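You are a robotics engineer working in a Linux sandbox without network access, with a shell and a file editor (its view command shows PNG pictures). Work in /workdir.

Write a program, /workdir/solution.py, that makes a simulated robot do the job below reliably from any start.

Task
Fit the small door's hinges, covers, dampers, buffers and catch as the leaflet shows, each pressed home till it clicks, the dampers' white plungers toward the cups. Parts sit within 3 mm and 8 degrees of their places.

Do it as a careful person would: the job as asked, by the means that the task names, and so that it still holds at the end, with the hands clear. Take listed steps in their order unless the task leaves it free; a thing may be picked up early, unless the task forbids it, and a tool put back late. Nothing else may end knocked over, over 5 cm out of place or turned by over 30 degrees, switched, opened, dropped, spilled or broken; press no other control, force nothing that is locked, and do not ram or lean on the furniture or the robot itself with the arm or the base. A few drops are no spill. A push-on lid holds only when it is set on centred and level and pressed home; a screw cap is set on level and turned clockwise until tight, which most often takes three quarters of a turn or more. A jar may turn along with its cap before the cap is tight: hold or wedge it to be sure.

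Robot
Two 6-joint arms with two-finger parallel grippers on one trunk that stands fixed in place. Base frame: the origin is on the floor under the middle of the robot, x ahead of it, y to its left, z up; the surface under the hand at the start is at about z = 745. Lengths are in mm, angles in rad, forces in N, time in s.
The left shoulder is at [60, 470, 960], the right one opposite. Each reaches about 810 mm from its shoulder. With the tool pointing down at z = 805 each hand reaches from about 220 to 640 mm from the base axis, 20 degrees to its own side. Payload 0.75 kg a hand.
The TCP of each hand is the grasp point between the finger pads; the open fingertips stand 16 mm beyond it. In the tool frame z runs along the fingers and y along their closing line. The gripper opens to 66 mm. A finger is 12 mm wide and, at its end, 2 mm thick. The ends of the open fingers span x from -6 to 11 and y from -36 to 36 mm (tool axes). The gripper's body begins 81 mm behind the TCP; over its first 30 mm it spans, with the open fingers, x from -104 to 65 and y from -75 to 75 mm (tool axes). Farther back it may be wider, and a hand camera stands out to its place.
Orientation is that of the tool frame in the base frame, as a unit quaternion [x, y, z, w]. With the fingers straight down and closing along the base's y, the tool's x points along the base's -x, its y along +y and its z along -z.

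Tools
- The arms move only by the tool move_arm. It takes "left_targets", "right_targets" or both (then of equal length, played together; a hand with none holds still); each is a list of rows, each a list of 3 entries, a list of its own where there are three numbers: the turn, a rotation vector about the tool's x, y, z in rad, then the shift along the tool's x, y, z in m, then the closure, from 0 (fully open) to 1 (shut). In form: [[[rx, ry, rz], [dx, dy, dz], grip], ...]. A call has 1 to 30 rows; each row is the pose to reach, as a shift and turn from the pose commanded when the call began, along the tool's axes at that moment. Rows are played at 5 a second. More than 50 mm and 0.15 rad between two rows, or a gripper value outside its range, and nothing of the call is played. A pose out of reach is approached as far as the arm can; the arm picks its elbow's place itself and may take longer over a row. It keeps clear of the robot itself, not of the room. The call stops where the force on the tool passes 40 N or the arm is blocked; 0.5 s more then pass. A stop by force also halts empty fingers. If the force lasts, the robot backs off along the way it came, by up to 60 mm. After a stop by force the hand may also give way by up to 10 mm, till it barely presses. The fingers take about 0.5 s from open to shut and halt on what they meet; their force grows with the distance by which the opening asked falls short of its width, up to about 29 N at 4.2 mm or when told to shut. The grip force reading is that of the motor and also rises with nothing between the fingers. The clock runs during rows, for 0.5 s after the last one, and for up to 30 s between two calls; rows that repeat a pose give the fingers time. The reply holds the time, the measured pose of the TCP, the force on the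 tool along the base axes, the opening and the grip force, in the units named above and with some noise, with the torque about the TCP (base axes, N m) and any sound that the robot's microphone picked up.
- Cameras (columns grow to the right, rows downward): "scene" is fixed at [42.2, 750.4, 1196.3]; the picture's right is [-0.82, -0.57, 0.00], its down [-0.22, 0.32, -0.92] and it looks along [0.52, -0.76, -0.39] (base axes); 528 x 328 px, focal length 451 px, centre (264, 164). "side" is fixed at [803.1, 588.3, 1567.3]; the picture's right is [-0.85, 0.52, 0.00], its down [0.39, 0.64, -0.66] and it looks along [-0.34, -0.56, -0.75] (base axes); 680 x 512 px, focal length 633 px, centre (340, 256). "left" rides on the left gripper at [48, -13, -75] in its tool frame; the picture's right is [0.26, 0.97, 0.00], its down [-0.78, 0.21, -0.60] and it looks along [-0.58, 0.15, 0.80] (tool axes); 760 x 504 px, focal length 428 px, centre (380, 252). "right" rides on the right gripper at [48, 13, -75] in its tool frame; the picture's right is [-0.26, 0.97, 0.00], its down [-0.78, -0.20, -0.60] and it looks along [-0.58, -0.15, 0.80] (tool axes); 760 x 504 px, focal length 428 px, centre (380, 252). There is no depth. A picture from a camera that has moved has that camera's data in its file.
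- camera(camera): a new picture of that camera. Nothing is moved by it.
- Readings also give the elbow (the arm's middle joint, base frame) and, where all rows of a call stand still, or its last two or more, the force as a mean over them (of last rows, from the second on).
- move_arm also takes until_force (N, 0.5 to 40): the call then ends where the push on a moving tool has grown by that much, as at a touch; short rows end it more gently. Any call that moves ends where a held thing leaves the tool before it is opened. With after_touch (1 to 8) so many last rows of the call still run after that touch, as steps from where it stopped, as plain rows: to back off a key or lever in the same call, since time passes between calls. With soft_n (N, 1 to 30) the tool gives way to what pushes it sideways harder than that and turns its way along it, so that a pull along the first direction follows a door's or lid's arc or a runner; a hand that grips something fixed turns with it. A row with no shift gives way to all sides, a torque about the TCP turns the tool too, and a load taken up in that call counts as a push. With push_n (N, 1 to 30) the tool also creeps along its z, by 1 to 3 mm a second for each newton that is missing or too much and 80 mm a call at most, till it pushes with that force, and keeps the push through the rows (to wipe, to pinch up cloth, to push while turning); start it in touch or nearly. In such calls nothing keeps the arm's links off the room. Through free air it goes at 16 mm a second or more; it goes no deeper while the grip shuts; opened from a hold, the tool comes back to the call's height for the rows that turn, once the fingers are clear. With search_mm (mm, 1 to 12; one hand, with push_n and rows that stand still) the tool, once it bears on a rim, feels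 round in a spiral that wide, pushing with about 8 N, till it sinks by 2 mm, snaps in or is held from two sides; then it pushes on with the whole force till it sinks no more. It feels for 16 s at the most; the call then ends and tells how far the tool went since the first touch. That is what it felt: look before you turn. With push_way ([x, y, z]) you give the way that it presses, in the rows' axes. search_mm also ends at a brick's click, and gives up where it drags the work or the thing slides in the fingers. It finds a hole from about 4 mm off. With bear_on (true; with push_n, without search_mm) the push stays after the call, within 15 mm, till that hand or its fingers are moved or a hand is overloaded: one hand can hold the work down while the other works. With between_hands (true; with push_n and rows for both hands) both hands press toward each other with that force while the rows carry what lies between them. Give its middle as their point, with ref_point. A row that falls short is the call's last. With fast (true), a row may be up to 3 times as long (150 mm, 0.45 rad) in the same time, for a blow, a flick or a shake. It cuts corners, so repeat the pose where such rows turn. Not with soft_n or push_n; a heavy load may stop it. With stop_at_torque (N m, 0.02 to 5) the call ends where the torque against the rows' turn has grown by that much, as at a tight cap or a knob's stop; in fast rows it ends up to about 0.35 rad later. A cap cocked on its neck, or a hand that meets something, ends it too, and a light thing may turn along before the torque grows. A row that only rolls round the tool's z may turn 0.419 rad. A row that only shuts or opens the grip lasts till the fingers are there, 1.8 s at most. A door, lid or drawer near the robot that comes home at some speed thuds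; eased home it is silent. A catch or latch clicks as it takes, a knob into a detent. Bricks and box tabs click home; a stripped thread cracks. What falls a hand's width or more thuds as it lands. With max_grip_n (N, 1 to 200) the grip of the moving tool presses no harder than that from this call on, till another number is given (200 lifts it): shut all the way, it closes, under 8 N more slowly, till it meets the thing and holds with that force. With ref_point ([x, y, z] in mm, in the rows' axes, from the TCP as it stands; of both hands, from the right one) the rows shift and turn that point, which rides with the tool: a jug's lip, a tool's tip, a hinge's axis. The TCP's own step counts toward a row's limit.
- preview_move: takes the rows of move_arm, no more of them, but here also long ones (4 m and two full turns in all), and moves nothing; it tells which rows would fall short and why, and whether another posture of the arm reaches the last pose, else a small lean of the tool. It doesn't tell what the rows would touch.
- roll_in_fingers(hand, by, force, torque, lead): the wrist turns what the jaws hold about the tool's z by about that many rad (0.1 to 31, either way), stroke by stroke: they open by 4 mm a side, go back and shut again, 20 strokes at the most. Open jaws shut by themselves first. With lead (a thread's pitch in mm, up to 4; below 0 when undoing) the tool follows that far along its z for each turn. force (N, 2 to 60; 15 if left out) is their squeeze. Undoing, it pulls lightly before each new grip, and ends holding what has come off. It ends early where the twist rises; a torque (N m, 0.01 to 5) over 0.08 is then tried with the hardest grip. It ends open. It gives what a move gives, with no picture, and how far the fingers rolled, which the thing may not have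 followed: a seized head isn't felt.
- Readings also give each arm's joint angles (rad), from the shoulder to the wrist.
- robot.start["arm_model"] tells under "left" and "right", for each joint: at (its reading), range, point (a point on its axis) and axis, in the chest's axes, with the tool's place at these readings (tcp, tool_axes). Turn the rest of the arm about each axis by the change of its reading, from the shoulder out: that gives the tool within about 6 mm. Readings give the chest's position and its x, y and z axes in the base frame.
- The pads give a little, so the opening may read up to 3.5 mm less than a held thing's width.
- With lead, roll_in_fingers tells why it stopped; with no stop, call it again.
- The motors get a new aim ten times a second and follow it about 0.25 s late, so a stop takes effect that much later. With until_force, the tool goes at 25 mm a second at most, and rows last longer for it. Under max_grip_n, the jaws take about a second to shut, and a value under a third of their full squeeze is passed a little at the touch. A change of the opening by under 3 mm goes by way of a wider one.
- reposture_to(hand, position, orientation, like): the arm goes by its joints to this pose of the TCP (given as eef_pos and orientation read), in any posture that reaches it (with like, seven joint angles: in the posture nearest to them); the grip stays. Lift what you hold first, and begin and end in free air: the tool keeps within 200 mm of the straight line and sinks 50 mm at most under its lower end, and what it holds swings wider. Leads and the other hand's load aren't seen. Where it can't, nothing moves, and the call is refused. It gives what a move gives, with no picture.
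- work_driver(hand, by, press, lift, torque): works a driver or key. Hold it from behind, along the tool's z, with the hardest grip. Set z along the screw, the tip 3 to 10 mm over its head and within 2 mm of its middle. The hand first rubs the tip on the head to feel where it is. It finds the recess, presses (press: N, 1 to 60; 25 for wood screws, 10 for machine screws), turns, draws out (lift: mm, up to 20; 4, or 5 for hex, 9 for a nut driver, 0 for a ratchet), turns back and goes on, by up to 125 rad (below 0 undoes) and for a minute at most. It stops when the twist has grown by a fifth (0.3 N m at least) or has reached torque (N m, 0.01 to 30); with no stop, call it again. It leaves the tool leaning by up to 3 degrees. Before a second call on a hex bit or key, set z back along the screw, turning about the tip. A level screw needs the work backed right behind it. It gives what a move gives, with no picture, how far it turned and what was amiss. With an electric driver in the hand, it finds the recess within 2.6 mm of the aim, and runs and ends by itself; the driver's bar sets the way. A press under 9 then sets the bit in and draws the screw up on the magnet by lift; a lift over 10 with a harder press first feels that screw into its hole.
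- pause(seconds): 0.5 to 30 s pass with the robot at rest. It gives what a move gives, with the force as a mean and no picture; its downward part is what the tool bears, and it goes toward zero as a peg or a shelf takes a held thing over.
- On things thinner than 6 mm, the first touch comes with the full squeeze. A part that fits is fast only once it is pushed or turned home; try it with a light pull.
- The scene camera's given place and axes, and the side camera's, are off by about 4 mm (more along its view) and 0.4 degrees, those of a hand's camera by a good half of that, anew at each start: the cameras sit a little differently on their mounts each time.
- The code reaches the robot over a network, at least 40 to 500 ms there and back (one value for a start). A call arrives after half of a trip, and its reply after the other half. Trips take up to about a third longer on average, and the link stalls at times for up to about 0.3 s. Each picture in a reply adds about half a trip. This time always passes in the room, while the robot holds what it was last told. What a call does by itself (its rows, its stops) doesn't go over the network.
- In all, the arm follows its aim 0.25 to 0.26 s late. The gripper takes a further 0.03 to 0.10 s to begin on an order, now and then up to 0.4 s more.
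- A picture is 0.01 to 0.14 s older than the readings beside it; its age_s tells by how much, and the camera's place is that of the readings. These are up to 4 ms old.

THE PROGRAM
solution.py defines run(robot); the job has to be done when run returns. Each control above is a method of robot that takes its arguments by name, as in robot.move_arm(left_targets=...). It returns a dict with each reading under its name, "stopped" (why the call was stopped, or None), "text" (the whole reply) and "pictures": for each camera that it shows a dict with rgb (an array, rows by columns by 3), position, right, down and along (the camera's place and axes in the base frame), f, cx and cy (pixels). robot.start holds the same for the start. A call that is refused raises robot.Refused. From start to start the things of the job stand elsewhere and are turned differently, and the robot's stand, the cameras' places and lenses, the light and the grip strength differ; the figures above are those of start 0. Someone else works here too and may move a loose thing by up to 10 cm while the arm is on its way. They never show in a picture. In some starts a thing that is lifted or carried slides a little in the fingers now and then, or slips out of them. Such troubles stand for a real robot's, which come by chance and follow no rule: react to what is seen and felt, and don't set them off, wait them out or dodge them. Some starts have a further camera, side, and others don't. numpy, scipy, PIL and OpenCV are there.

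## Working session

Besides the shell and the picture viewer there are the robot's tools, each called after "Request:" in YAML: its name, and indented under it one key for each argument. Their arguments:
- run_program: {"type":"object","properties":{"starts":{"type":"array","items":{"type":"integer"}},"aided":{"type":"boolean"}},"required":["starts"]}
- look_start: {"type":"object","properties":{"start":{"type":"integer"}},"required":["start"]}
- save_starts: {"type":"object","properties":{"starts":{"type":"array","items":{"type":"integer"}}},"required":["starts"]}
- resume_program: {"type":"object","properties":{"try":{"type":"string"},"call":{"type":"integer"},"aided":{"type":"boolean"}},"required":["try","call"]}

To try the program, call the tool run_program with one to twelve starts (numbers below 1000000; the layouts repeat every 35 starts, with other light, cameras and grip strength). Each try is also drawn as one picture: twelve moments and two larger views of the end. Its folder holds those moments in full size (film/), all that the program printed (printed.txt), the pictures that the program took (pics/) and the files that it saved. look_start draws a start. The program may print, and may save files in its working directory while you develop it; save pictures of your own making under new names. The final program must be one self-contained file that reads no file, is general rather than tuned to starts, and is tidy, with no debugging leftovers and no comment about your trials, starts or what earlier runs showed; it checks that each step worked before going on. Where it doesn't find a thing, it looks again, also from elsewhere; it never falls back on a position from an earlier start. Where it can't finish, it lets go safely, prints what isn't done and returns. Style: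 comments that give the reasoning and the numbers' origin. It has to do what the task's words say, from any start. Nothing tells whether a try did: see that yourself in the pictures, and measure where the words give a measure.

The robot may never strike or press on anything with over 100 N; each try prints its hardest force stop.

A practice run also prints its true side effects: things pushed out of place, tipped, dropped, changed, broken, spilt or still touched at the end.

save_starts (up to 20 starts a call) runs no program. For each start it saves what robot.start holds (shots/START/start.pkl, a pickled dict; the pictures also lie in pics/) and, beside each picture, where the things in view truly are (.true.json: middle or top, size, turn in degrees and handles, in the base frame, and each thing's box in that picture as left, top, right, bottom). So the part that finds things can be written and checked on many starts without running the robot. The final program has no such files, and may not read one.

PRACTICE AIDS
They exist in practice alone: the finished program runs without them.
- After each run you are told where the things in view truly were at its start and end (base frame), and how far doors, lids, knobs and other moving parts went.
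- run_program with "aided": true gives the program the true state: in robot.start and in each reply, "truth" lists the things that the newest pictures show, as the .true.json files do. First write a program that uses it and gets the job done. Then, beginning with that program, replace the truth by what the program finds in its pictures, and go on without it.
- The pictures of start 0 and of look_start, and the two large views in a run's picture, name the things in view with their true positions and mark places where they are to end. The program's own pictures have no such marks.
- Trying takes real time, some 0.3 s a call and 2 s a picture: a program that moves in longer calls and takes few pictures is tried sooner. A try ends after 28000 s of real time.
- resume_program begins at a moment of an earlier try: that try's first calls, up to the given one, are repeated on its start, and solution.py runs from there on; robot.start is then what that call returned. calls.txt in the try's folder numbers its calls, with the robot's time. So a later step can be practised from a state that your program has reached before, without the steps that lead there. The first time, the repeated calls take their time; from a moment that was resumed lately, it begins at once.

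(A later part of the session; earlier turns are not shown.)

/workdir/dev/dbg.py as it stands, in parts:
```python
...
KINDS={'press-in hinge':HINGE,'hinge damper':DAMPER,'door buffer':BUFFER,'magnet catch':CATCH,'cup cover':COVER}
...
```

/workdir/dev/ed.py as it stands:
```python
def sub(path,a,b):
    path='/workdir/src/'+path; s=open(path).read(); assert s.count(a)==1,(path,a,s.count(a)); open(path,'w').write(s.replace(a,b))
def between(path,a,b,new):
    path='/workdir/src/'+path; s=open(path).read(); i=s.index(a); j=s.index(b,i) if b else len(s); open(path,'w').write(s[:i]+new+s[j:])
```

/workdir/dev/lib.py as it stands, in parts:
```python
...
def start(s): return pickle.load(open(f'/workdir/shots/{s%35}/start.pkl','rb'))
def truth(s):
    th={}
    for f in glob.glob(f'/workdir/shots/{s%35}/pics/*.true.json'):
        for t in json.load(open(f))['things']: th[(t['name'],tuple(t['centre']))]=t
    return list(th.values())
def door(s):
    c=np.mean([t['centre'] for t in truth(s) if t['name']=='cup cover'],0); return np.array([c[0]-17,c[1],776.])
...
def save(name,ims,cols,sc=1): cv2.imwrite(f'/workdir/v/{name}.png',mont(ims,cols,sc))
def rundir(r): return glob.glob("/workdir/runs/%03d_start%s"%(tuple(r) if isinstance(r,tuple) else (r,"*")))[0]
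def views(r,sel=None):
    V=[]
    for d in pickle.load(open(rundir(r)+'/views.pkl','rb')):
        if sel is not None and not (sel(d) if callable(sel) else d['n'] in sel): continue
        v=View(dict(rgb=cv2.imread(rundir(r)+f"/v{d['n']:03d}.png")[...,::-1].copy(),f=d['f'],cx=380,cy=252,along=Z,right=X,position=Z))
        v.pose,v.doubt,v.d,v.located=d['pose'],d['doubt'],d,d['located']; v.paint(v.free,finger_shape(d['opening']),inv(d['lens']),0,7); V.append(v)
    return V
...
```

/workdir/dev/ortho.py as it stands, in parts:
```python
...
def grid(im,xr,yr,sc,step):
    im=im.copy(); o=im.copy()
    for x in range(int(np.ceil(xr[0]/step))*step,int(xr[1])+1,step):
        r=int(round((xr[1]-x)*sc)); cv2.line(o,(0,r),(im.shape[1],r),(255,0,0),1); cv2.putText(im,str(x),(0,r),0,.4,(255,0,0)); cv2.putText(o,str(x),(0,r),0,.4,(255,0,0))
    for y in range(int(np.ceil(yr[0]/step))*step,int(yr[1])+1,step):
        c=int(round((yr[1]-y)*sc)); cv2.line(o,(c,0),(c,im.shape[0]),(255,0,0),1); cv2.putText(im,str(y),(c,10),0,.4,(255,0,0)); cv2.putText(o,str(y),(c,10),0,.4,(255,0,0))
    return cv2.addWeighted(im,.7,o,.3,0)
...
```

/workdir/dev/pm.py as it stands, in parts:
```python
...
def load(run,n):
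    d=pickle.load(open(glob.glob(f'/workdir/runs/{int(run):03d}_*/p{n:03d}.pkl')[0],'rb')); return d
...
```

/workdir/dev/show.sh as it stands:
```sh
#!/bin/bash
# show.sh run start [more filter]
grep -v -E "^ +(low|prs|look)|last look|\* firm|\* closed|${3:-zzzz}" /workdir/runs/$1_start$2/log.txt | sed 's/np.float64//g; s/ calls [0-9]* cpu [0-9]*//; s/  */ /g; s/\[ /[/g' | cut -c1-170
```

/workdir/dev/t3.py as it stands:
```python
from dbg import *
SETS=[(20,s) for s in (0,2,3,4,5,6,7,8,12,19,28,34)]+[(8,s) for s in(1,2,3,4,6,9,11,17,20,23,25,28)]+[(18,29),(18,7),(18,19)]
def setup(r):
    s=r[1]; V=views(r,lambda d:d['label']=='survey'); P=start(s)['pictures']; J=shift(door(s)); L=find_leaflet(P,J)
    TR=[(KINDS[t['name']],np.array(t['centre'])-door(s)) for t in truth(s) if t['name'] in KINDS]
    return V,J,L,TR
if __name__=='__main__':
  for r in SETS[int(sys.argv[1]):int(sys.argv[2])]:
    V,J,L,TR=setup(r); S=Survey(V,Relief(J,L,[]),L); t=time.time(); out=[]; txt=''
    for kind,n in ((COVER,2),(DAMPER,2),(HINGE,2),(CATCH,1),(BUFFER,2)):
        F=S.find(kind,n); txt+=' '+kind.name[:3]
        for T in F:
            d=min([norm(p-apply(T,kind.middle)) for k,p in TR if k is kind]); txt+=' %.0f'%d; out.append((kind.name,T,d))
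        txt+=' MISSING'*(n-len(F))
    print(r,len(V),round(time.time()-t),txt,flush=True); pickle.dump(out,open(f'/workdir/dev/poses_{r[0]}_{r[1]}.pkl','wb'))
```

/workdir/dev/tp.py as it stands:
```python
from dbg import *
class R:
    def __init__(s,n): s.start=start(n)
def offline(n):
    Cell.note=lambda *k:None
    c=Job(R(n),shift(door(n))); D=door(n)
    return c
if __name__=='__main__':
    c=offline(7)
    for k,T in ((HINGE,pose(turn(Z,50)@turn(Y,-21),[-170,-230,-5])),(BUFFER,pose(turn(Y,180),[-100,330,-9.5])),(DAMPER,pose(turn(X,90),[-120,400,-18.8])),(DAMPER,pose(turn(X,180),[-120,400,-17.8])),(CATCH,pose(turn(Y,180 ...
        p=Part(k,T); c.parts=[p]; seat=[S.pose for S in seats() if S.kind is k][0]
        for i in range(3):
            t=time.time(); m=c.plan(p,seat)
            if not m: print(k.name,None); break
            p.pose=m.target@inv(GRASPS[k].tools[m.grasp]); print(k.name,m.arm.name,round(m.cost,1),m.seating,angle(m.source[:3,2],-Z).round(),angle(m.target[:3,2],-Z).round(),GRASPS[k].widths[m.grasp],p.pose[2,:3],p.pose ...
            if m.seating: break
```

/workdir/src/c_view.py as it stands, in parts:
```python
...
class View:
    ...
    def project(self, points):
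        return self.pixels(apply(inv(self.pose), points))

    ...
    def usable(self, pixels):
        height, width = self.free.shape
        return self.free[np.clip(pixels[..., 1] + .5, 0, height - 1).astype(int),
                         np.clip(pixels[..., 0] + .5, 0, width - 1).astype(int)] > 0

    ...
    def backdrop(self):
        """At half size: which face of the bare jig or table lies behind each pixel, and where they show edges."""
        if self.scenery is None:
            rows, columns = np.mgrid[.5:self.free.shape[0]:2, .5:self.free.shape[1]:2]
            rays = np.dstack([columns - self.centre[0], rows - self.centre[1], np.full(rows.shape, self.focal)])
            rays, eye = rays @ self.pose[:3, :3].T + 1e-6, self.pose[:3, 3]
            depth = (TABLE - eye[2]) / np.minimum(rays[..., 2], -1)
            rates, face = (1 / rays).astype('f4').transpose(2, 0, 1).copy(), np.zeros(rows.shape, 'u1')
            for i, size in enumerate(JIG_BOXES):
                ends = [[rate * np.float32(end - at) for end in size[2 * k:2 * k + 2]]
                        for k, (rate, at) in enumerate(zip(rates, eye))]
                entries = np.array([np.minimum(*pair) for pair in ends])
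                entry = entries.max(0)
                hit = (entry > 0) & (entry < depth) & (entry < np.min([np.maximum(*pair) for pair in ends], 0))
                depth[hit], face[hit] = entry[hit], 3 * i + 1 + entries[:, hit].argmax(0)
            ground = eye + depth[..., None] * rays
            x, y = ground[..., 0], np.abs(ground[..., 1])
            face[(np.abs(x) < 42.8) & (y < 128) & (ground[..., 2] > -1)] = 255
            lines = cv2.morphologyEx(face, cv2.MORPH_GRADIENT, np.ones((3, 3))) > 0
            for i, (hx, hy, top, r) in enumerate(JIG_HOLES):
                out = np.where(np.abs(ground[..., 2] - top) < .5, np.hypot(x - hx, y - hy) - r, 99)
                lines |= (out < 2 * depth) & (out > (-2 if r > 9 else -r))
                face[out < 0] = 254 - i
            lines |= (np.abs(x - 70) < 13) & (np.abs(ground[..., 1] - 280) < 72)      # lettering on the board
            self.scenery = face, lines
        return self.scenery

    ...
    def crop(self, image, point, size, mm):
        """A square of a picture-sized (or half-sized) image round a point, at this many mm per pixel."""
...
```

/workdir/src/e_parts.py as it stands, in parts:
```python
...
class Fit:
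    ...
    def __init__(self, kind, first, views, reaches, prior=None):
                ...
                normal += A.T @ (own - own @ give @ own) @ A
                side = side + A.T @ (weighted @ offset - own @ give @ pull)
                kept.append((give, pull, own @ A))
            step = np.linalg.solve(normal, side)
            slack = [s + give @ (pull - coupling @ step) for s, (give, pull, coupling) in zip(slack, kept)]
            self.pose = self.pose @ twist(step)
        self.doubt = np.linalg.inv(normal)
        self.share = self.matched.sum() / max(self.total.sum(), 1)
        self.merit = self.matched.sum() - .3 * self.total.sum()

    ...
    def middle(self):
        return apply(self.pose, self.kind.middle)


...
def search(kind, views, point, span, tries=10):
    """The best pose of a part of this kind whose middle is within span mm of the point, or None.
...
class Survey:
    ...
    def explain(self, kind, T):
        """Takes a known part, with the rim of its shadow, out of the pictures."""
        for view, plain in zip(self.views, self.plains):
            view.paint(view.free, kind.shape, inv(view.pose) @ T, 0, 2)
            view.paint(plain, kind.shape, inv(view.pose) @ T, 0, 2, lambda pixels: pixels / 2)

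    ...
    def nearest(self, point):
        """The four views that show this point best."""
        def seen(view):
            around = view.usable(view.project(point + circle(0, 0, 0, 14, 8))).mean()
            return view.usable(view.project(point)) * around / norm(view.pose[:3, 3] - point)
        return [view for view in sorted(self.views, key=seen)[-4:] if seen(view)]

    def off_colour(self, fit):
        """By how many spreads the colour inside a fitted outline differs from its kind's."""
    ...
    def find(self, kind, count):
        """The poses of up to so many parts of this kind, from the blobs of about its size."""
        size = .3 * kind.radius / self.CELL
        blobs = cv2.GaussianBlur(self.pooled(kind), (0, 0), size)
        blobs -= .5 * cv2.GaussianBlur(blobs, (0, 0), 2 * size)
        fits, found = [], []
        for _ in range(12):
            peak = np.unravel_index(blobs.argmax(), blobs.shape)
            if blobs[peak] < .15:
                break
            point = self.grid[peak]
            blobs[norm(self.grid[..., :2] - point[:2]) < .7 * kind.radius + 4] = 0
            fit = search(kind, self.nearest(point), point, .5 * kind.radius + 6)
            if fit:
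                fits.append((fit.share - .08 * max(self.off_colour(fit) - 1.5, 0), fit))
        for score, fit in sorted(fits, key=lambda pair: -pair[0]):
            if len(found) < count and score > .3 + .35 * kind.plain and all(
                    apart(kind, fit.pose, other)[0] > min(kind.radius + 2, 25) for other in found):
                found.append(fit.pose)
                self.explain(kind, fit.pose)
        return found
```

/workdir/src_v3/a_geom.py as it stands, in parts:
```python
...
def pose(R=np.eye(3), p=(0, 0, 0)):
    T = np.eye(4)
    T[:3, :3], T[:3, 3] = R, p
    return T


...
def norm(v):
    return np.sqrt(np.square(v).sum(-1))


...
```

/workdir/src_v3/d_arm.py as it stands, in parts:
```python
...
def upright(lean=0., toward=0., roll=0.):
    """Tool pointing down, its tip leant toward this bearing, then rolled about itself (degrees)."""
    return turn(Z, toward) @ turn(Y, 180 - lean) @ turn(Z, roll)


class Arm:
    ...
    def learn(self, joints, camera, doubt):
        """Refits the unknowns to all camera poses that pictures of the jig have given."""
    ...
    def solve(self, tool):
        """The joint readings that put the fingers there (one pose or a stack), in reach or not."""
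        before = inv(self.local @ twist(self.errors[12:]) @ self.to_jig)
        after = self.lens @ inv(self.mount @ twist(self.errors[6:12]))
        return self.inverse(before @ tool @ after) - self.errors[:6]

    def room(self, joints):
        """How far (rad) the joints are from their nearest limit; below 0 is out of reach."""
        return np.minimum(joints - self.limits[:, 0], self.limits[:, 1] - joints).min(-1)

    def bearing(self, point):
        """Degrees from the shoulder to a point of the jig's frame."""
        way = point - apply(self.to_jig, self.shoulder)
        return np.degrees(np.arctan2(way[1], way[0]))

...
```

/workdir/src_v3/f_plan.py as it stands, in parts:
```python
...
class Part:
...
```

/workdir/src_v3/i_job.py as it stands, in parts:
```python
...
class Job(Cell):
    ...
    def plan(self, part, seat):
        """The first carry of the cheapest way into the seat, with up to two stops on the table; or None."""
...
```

```bash
cd /workdir/dev; python3 - <<'E'
from ed import *
sub('e_parts.py','self.matched.sum() - .3 * self.total.sum()','self.matched.sum() - (kind.plain - .15) * self.total.sum()')
between('e_parts.py','        fits, found = [], []',None,'''        fits = []      # scores and fits of different parts, the best first
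        for _ in range(20):
            peak = np.unravel_index(blobs.argmax(), blobs.shape)
            if blobs[peak] < .15 or sum(score > kind.plain + .08 for score, _ in fits) >= count:
                break
            point = self.grid[peak]
            blobs[norm(self.grid[..., :2] - point[:2]) < .7 * kind.radius + 4] = 0
            fit = search(kind, self.nearest(point), point, .5 * kind.radius + 6)
            if fit:
                ranked = sorted(fits + [(fit.share - .08 * max(self.off_colour(fit) - 1.5, 0), fit)], key=lambda f: -f[0])
                fits = [(score, fit) for i, (score, fit) in enumerate(ranked) if score > .3 + .35 * kind.plain and all(
                    norm(fit.middle - better.middle) > min(kind.radius + 2, 25) for _, better in ranked[:i])]
        for _, fit in fits[:count]:
            self.explain(kind, fit.pose)
        return [fit.pose for _, fit in fits[:count]]
''')
E
sed -i 's/((COVER,2),(DAMPER,2),(HINGE,2)/((DAMPER,2),(HINGE,2),(COVER,2)/' t3.py
export OMP_NUM_THREADS=1; (timeout 570 python3 t3.py 0 13 > /tmp/a1 2>&1 &  timeout 570 python3 t3.py 13 27 > /tmp/a2 2>&1; wait); cat /tmp/a1 /tmp/a2
cat > t1.py <<'E'
from dbg import *
ims=[]
for r,k in (((8,11),BUFFER),):
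  s=r[1]; V=views(r,lambda d:d['label']=='survey')
  for p in [np.array(t['centre'])-door(s) for t in truth(s) if KINDS.get(t['name']) is k]:
    W=sorted([v for v in V if v.usable(v.project(p))],key=lambda v:norm(v.pose[:3,3]-p))[:6]; print(p)
    ims+=[crop(v,p,30,200) for v in W]+[np.zeros((200,200,3),'u1')]*(6-len(W))
save('a',ims,6)
E
python3 t1.py
```

```text
(20, 0) 12 8  dam 1 1 hin 1 3 cov 1 0 cat 0 buf 0 0
(20, 2) 12 22  dam 1 0 hin 0 2 cov 0 0 cat 1 buf 0 1
(20, 3) 12 22  dam 1 1 hin 1 1 cov 0 1 cat 1 buf 0 1
(20, 4) 12 23  dam 1 1 hin 1 2 cov 0 1 cat 1 buf 0 0
(20, 5) 12 25  dam 1 2 hin 1 1 cov 0 0 cat 1 buf 0 1
(20, 6) 12 23  dam 1 1 hin 1 3 cov 0 0 cat 1 buf 0 0
(20, 7) 12 19  dam 1 1 hin 2 2 cov 0 1 cat 1 buf 0 0
(20, 8) 12 22  dam 2 1 hin 2 1 cov 0 0 cat 0 buf 0 0
(20, 12) 12 23  dam 1 1 hin 1 1 cov 0 0 cat 1 buf 0 0
(20, 19) 12 23  dam 1 1 hin 2 2 cov 0 0 cat 1 buf 0 0
(20, 28) 12 16  dam 1 0 hin 1 2 cov 1 0 cat 1 buf 0 0
(20, 34) 12 22  dam 1 0 hin 1 2 cov 0 0 cat 0 buf 0 0
(8, 1) 12 30  dam 1 1 hin 2 1 cov 0 0 cat 0 buf 0 0
(8, 2) 12 21  dam 1 0 hin 0 2 cov 0 0 cat 1 buf 0 1
(8, 3) 12 22  dam 1 1 hin 1 3 cov 0 1 cat 1 buf 0 1
(8, 4) 12 21  dam 1 1 hin 1 2 cov 0 0 cat 1 buf 0 0
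(8, 6) 12 24  dam 1 1 hin 1 3 cov 0 0 cat 0 buf 0 0
(8, 9) 12 22  dam 1 0 hin 2 1 cov 0 1 cat 1 buf 0 0
(8, 11) 12 31  dam 1 1 hin 2 1 cov 0 0 cat 0 buf 0 MISSING
(8, 17) 12 22  dam 1 1 hin 2 1 cov 0 0 cat 1 buf 0 1
(8, 20) 12 24  dam 1 1 hin 1 2 cov 1 0 cat 0 buf 0 0
(8, 23) 12 23  dam 1 1 hin 1 2 cov 0 1 cat 1 buf 0 0
(8, 25) 12 22  dam 1 1 hin 1 1 cov 0 1 cat 1 buf 0 0
(8, 28) 12 16  dam 1 0 hin 2 1 cov 0 1 cat 1 buf 0 0
(18, 29) 12 21  dam 1 1 hin 1 4 cov 0 0 cat 0 buf 1 0
(18, 7) 12 20  dam 1 1 hin 2 2 cov 0 0 cat 1 buf 0 0
(18, 19) 12 20  dam 1 1 hin 2 2 cov 0 0 cat 1 buf 0 0
[ 62. 337. -10.]
[-136.  -21.  -10.]
```

View /workdir/v/a.png

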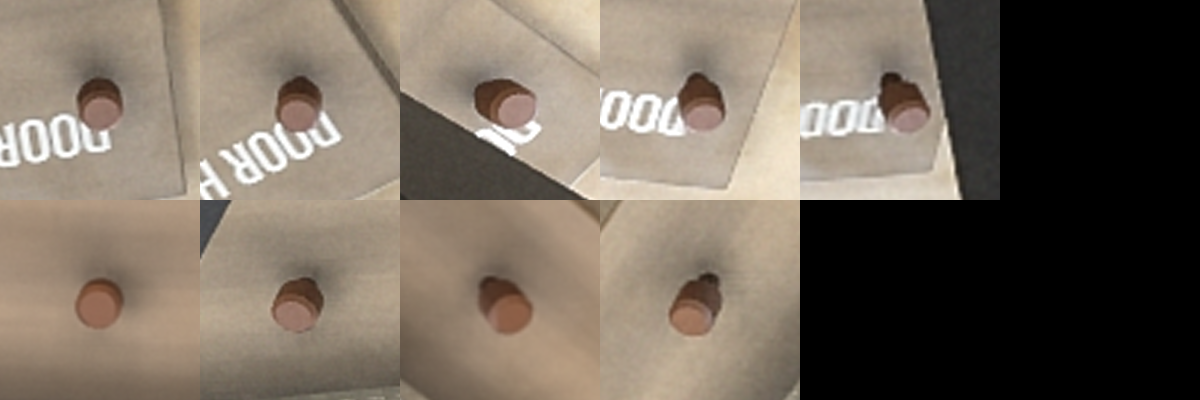

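```bash
cd /workdir/dev; python3 - <<'E'
from ed import *
sub('c_view.py','''            lines |= (np.abs(x - 70) < 13) & (np.abs(ground[..., 1] - 280) < 72)      # lettering on the board
''','')
E
cat > tp2.py <<'E'
from tp import *
KN={k.name:k for k in KINDS.values()}
def layout(s):
    c=offline(s); f=sorted(glob.glob(f'/workdir/dev/poses_*_{s}.pkl'))[0]
    c.parts=[Part(KN[k],T) for k,T,d in pickle.load(open(f,'rb'))]; return c
LAY=sorted({int(f.split('_')[-1][:-4]) for f in glob.glob('/workdir/dev/poses_*.pkl')})
def simulate(c,s):
    txt=f'{s:2d} x{c.jig[0,3]:.0f}:'
    for seat in c.seats:
        k=seat.kind; txt+=' '+k.name[:3]
        for i in range(4):
            P=[p for p in c.parts if p.kind is k and not p.fast]; M=[c.plan(p,seat.pose) for p in P]
            j=np.argmin([m.cost if m else 1e3 for m in M]); p,m=P[j],M[j]
            if not m: txt+=' FAIL%s up%s'%(p.middle.round(),p.pose[2,:3].round(1)); p.pose=seat.pose; p.fast=True; break
            if i==0: txt+=' %.0f'%m.cost
            txt+=m.arm.name[0]; p.pose=m.target@inv(GRASPS[k].tools[m.grasp])
            if m.seating: p.fast=True; break
        else: txt+=' LOOP'; p.pose=seat.pose; p.fast=True
    return txt
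if __name__=='__main__':
    for s in LAY[int(sys.argv[1])::2]:
        t=time.time(); print(simulate(layout(s),s),round(time.time()-t),flush=True)
E
export OMP_NUM_THREADS=1; python3 t3.py 18 19; (timeout 570 python3 tp2.py 0 > /tmp/a1 2>&1 &  timeout 570 python3 tp2.py 1 > /tmp/a2 2>&1; wait); cat /tmp/a1 /tmp/a2 | sed 's/  */ /g' | sort -n
```

```text
(8, 11) 12 21  dam 1 1 hin 2 1 cov 0 0 cat 0 buf 0 1
 0 x603: hin 2l hin 2r cov 2l cov 1r dam 0l dam FAIL[ 174. -257. -20.] up[-0. -0. 1.] buf 4l buf 2r cat 4r 5
 1 x553: hin 0l hin 0r cov 1l cov 1r dam 7ll dam 0r buf 1l buf 1r cat 3r 7
 2 x553: hin 1l hin 7lr cov 1l cov 1r dam 0l dam 0r buf 10rl buf 17lrr cat 3r 9
 3 x553: hin 1l hin 0r cov 2l cov 1r dam 0l dam 0r buf 9rl buf FAIL[-202. 324. -21.] up[ 0.1 0. -1. ] cat 4r 9
 4 x553: hin 4r hin 0r cov 3l cov 1r dam 0l dam 1r buf 2l buf FAIL[-138. -110. -10.] up[-0. 0. 1.] cat FAIL[ 156. -231. -21.] up[-0. -0. -1.] 6
 5 x553: hin 7lr hin FAIL[-189. -35. -13.] up[0.3 0.7 0.6] cov 1r cov 8lr dam 4r dam FAIL[ -4. 389. -23.] up[ 0. -0.1 -1. ] buf 4l buf 11rr cat 2r 7
 6 x553: hin 1l hin 11rr cov 1l cov 1r dam 1r dam FAIL[-188. 248. -18.] up[ 0. -1. -0.] buf 2l buf 1r cat 2r 6
 7 x553: hin 7rl hin 0r cov 1l cov 1r dam 0l dam 0r buf 2l buf 1r cat 4r 6
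 8 x603: hin 7ll hin 1r cov 1l cov 1r dam 1l dam 1r buf 3l buf 2r cat FAIL[ -18. -353. -10.] up[-0. -0. 1.] 11
 9 x553: hin 7ll hin 0r cov 2l cov 1r dam 0l dam 0r buf 2l buf 1r cat 20rrr 11
11 x553: hin 0l hin 0r cov 1l cov 1r dam 1l dam 2r buf 2l buf 1r cat 3r 4
12 x553: hin 1l hin 0r cov 1l cov 1r dam 8rl dam FAIL[ -3. 394. -20.] up[-0. 0.1 -1. ] buf 1l buf 1r cat 4r 7
17 x553: hin 0l hin 8rr cov 1l cov 1r dam 0l dam FAIL[ 39. -407. -20.] up[ 0. -0. -1.] buf 2l buf 1r cat 9rr 9
19 x553: hin 1l hin 15rrr cov 1l cov 1r dam 0l dam 1r buf 1l buf 2r cat 10l 7
20 x603: hin 1l hin FAIL[ 128. -324. -17.] up[0.3 0.5 0.8] cov 4l cov 3r dam 9rl dam 12lr buf 1l buf 5r cat 10rl 13
23 x553: hin 1l hin 1r cov 2l cov 1r dam 0l dam 1r buf 2l buf 1r cat 4r 6
25 x553: hin 0l hin 0r cov 3l cov 1r dam 0l dam 0r buf 2l buf 5r cat 4r 5
28 x553: hin 6rl hin 9lr cov 2l cov 1r dam 2l dam 0r buf 1l buf 2r cat FAIL[ -74. -248. -10.] up[-0.8 -0. 0.5] 4
29 x553: hin 1l hin 0r cov 1l cov 1r dam 0l dam 0r buf 2l buf 1r cat 2r 4
34 x553: hin 0l hin 8rr cov 1l cov 1r dam 0l dam 0r buf 2l buf 1r cat 4r 5
```

```bash
cd /workdir/dev; cat > t5.py <<'E'
from tp import *
from t3 import SETS
print({s:tuple(door(s)[:2].round().astype(int).tolist()) for s in range(35) if door(s)[0]>560})
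m=start(8)['arm_model']['right']; print(np.array(m['range']))
for r in SETS[:18]:
    c=offline(r[1]); L=pickle.load(open(rundir(r)+'/views.pkl','rb')); txt=''
    for a in c.arms:
        for d in L[:70]:
            if d['h']==a.name and d['located'] and d['matched']>60: a.learn(d['joints'],d['pose'],d['doubt'])
        a.local=np.eye(4)
        # pretend the door of layout 8
        off=door(8)-door(r[1]); p=np.array([73,0,0.])+off; best=[]
        for z in (4,13):
            T=np.array([pose(R,p+z*Z-R@NIP) for R in [upright(l,a.bearing(p)) for l in range(40,75,2)]]); rm=a.room(a.solve(T)); best+=[rm.max()*1000,40+2*rm.argmax()]
        txt+=' | %s %s'%(np.degrees(a.errors[1:5:1]).round(1),np.round(best).astype(int))
    print(r,txt)
print(a.stops)
E
OMP_NUM_THREADS=1 python3 t5.py; cd ..; dev/show.sh 020 0 "\* hold" | awk '/== catch 0/,0' | cut -c1-120 | head -20
```

```text
{0: (603, -70), 8: (603, -20), 20: (603, 80), 24: (603, 30), 30: (603, -20), 32: (603, -70), 33: (603, 80)}
[[-3.05  3.05]
 [-1.82  1.22]
 [ 0.    0.  ]
 [ 0.03  3.11]
 [-3.05  3.05]
 [-1.83  2.2 ]
 [-3.05  3.05]]
(20, 0)  | [-0.1  0.4  0.7 -1.3] [-160   72 -131   72] | [-0.2  0.1  1.3  1.7] [-7 54 13 54]
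(20, 2)  | [0.2 0.3 2.9 0.9] [-116   64 -100   64] | [ 0.1 -0.1  0.5 -1.3] [-33  58 -11  58]
(20, 3)  | [ 0.2 -0.2 -3.9  0. ] [-170   68 -150   66] | [ 0.  -0.3 -1.1  1.2] [-3 56  7 56]
(20, 4)  | [-0.3 -0.2 -0.6  0.4] [-150   66 -123   66] | [-0.3  0.1  0.5 -1.1] [-25  58  -4  58]
(20, 5)  | [-0.5  0.2 -2.   1.3] [-134   74 -113   64] | [ 0.   0.1 -4.3  1.4] [ 9 54 29 54]
(20, 6)  | [-0.2  0.1 -3.  -0.3] [-173   72 -148   68] | [-0.2  0.5  1.4  0.3] [-14  56   6  56]
(20, 7)  | [-0.3  0.1 -2.7 -0.3] [-164   72 -146   66] | [0.1 0.4 1.6 0.6] [-5 56 16 56]
(20, 8)  | [-0.2 -0.2  3.6 -1.4] [-166   72 -140   68] | [ 0.  -0.4 -0.5 -1.3] [-33  58 -11  58]
(20, 12)  | [ 0.1 -0.6 -1.1  1.5] [-144   74 -118   64] | [ 0.3 -0.6 -3.6  0.7] [ 0 56 21 56]
(20, 19)  | [ 0.1 -0.1  0.4  0.6] [-137   72 -115   64] | [ 0.1 -0.5 -2.9 -0.1] [-9 56 11 56]
(20, 28)  | [-0.1 -0.1 -1.1 -0.8] [-170   72 -144   74] | [-0.1  0.1 -3.6 -0.9] [-17  56   3  56]
(20, 34)  | [-0.  -0.2 -1.4  0.9] [-144   66 -128   64] | [ 0.1 -0.4  0.4  0.7] [-13  56   8  56]
(8, 1)  | [ 0.3 -0.3  5.1 -3. ] [-204   72 -170   72] | [-0.5  0.1  0.8 -0.3] [-23  58 -13  56]
(8, 2)  | [0.2 0.3 2.8 0.8] [-117   64  -98   64] | [ 0.1  0.   0.5 -1.4] [-32  58 -10  58]
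(8, 3)  | [ 0.1 -0.3 -3.9  0.1] [-174   68 -146   68] | [ 0.  -0.3 -1.1  1.2] [-5 56  8 54]
(8, 4)  | [-0.3  0.1 -0.6  0.3] [-144   66 -128   66] | [-0.3  0.1  0.5 -1.1] [-30  58  -9  58]
(8, 6)  | [-0.2  0.1 -2.9 -0.3] [-173   68 -144   68] | [-0.2  0.6  1.4  0.1] [-9 56 12 56]
(8, 9)  | [-0.   0.3 -4.2  0.7] [-149   66 -123   66] | [-0.1  0.3  2.9  0.3] [-15  56   6  56]
[[-3.05  3.05]
 [-1.62  1.42]
 [-0.16  2.91]
 [-3.05  3.05]
 [-1.83  2.2 ]
 [-3.05  3.05]]
== catch 0
 * located catch 0.87 [73. 74. 63.] [0.3 1.3] [-64.05 -296.63 -9.58] deg [49.2 44.3 -84.3]
 * move right 3.7 True 273 leans 15.0 45.0
 * inserted catch 0 False set() [-1.54 0.69 9.59] deg [0. 0.2 -0.3]
 * SETBACK the catch has slid too far in the fingers
== catch 1
 * located catch 0.84 [71. 54. 72.] [0.7 0.7] [-214.97 -220.3 -21.89] deg [75.9 -22.2 131. ]
 * move right 3.7 True 162 leans 15.0 45.0
 * inserted catch 0 True set() [1.23 -0.09 0.28] deg [-0. -0.2 0.3]
 * RESULT catch False set() [0.9 0.82] [0.38 -0.06 -0.18] deg [-0.2 0.3 -0. ]
== catch 2
 * poke right 45.0 [3.6 -1.57 15. ] 2.4724378462853895
 >> ['heard: snap']
 * poked {'snap'} [0.42 1.55 0.02] [4.1, 2.3, 7.4]
 * located catch 0.84 [44. 52. 45.] [0.4 2.4] [73.1 0.4 -0.1] deg [1.1 -1.7 29.1]
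 * RESULT catch True {'snap'} [] [0.28 0.3 -0.1 ] deg [0.6 -1.9 -0. ]
== end
UNDONE ['the right damper', 'the left buffer']
```

```bash
cd /workdir; ls; ls src dev; wc -l src/*
```

```text
__pycache__
dev
mont.py
pics
runs
shots
solution.py
src
src_v0
src_v1
src_v2
src_v3
start0
summ.py
summ.txt
v
dev:
__pycache__
ba.py
cal6.py
cal6b.py
cover.py
crop.py
dbg.py
dq.py
dry.py
ed.py
eng.py
ex.py
ex2.py
exp1.py
exp2.py
exp3.py
exp4.py
fing.py
fing2.py
follow.pkl
jigba.py
jigba2.py
kin.py
lib.py
mfit.py
ortho.py
partba.py
parts.py
pm.py
poses_18_19.pkl
poses_18_29.pkl
poses_18_7.pkl
poses_20_0.pkl
poses_20_12.pkl
poses_20_19.pkl
poses_20_2.pkl
poses_20_28.pkl
poses_20_3.pkl
poses_20_34.pkl
poses_20_4.pkl
poses_20_5.pkl
poses_20_6.pkl
poses_20_7.pkl
poses_20_8.pkl
poses_8_1.pkl
poses_8_11.pkl
poses_8_17.pkl
poses_8_2.pkl
poses_8_20.pkl
poses_8_23.pkl
poses_8_25.pkl
poses_8_28.pkl
poses_8_3.pkl
poses_8_4.pkl
poses_8_6.pkl
poses_8_9.pkl
show.sh
t.py
t1.py
t2.py
t3.py
t4.py
t5.py
tp.py
tp2.py
ts.py

src:
a_geom.py
b_models.py
c_view.py
d_arm.py
e_parts.py
f_plan.py
g_cell.py
i_job.py
  191 src/a_geom.py
  199 src/b_models.py
  246 src/c_view.py
  300 src/d_arm.py
  198 src/e_parts.py
  158 src/f_plan.py
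  178 src/g_cell.py
  336 src/i_job.py
 1806 total
```

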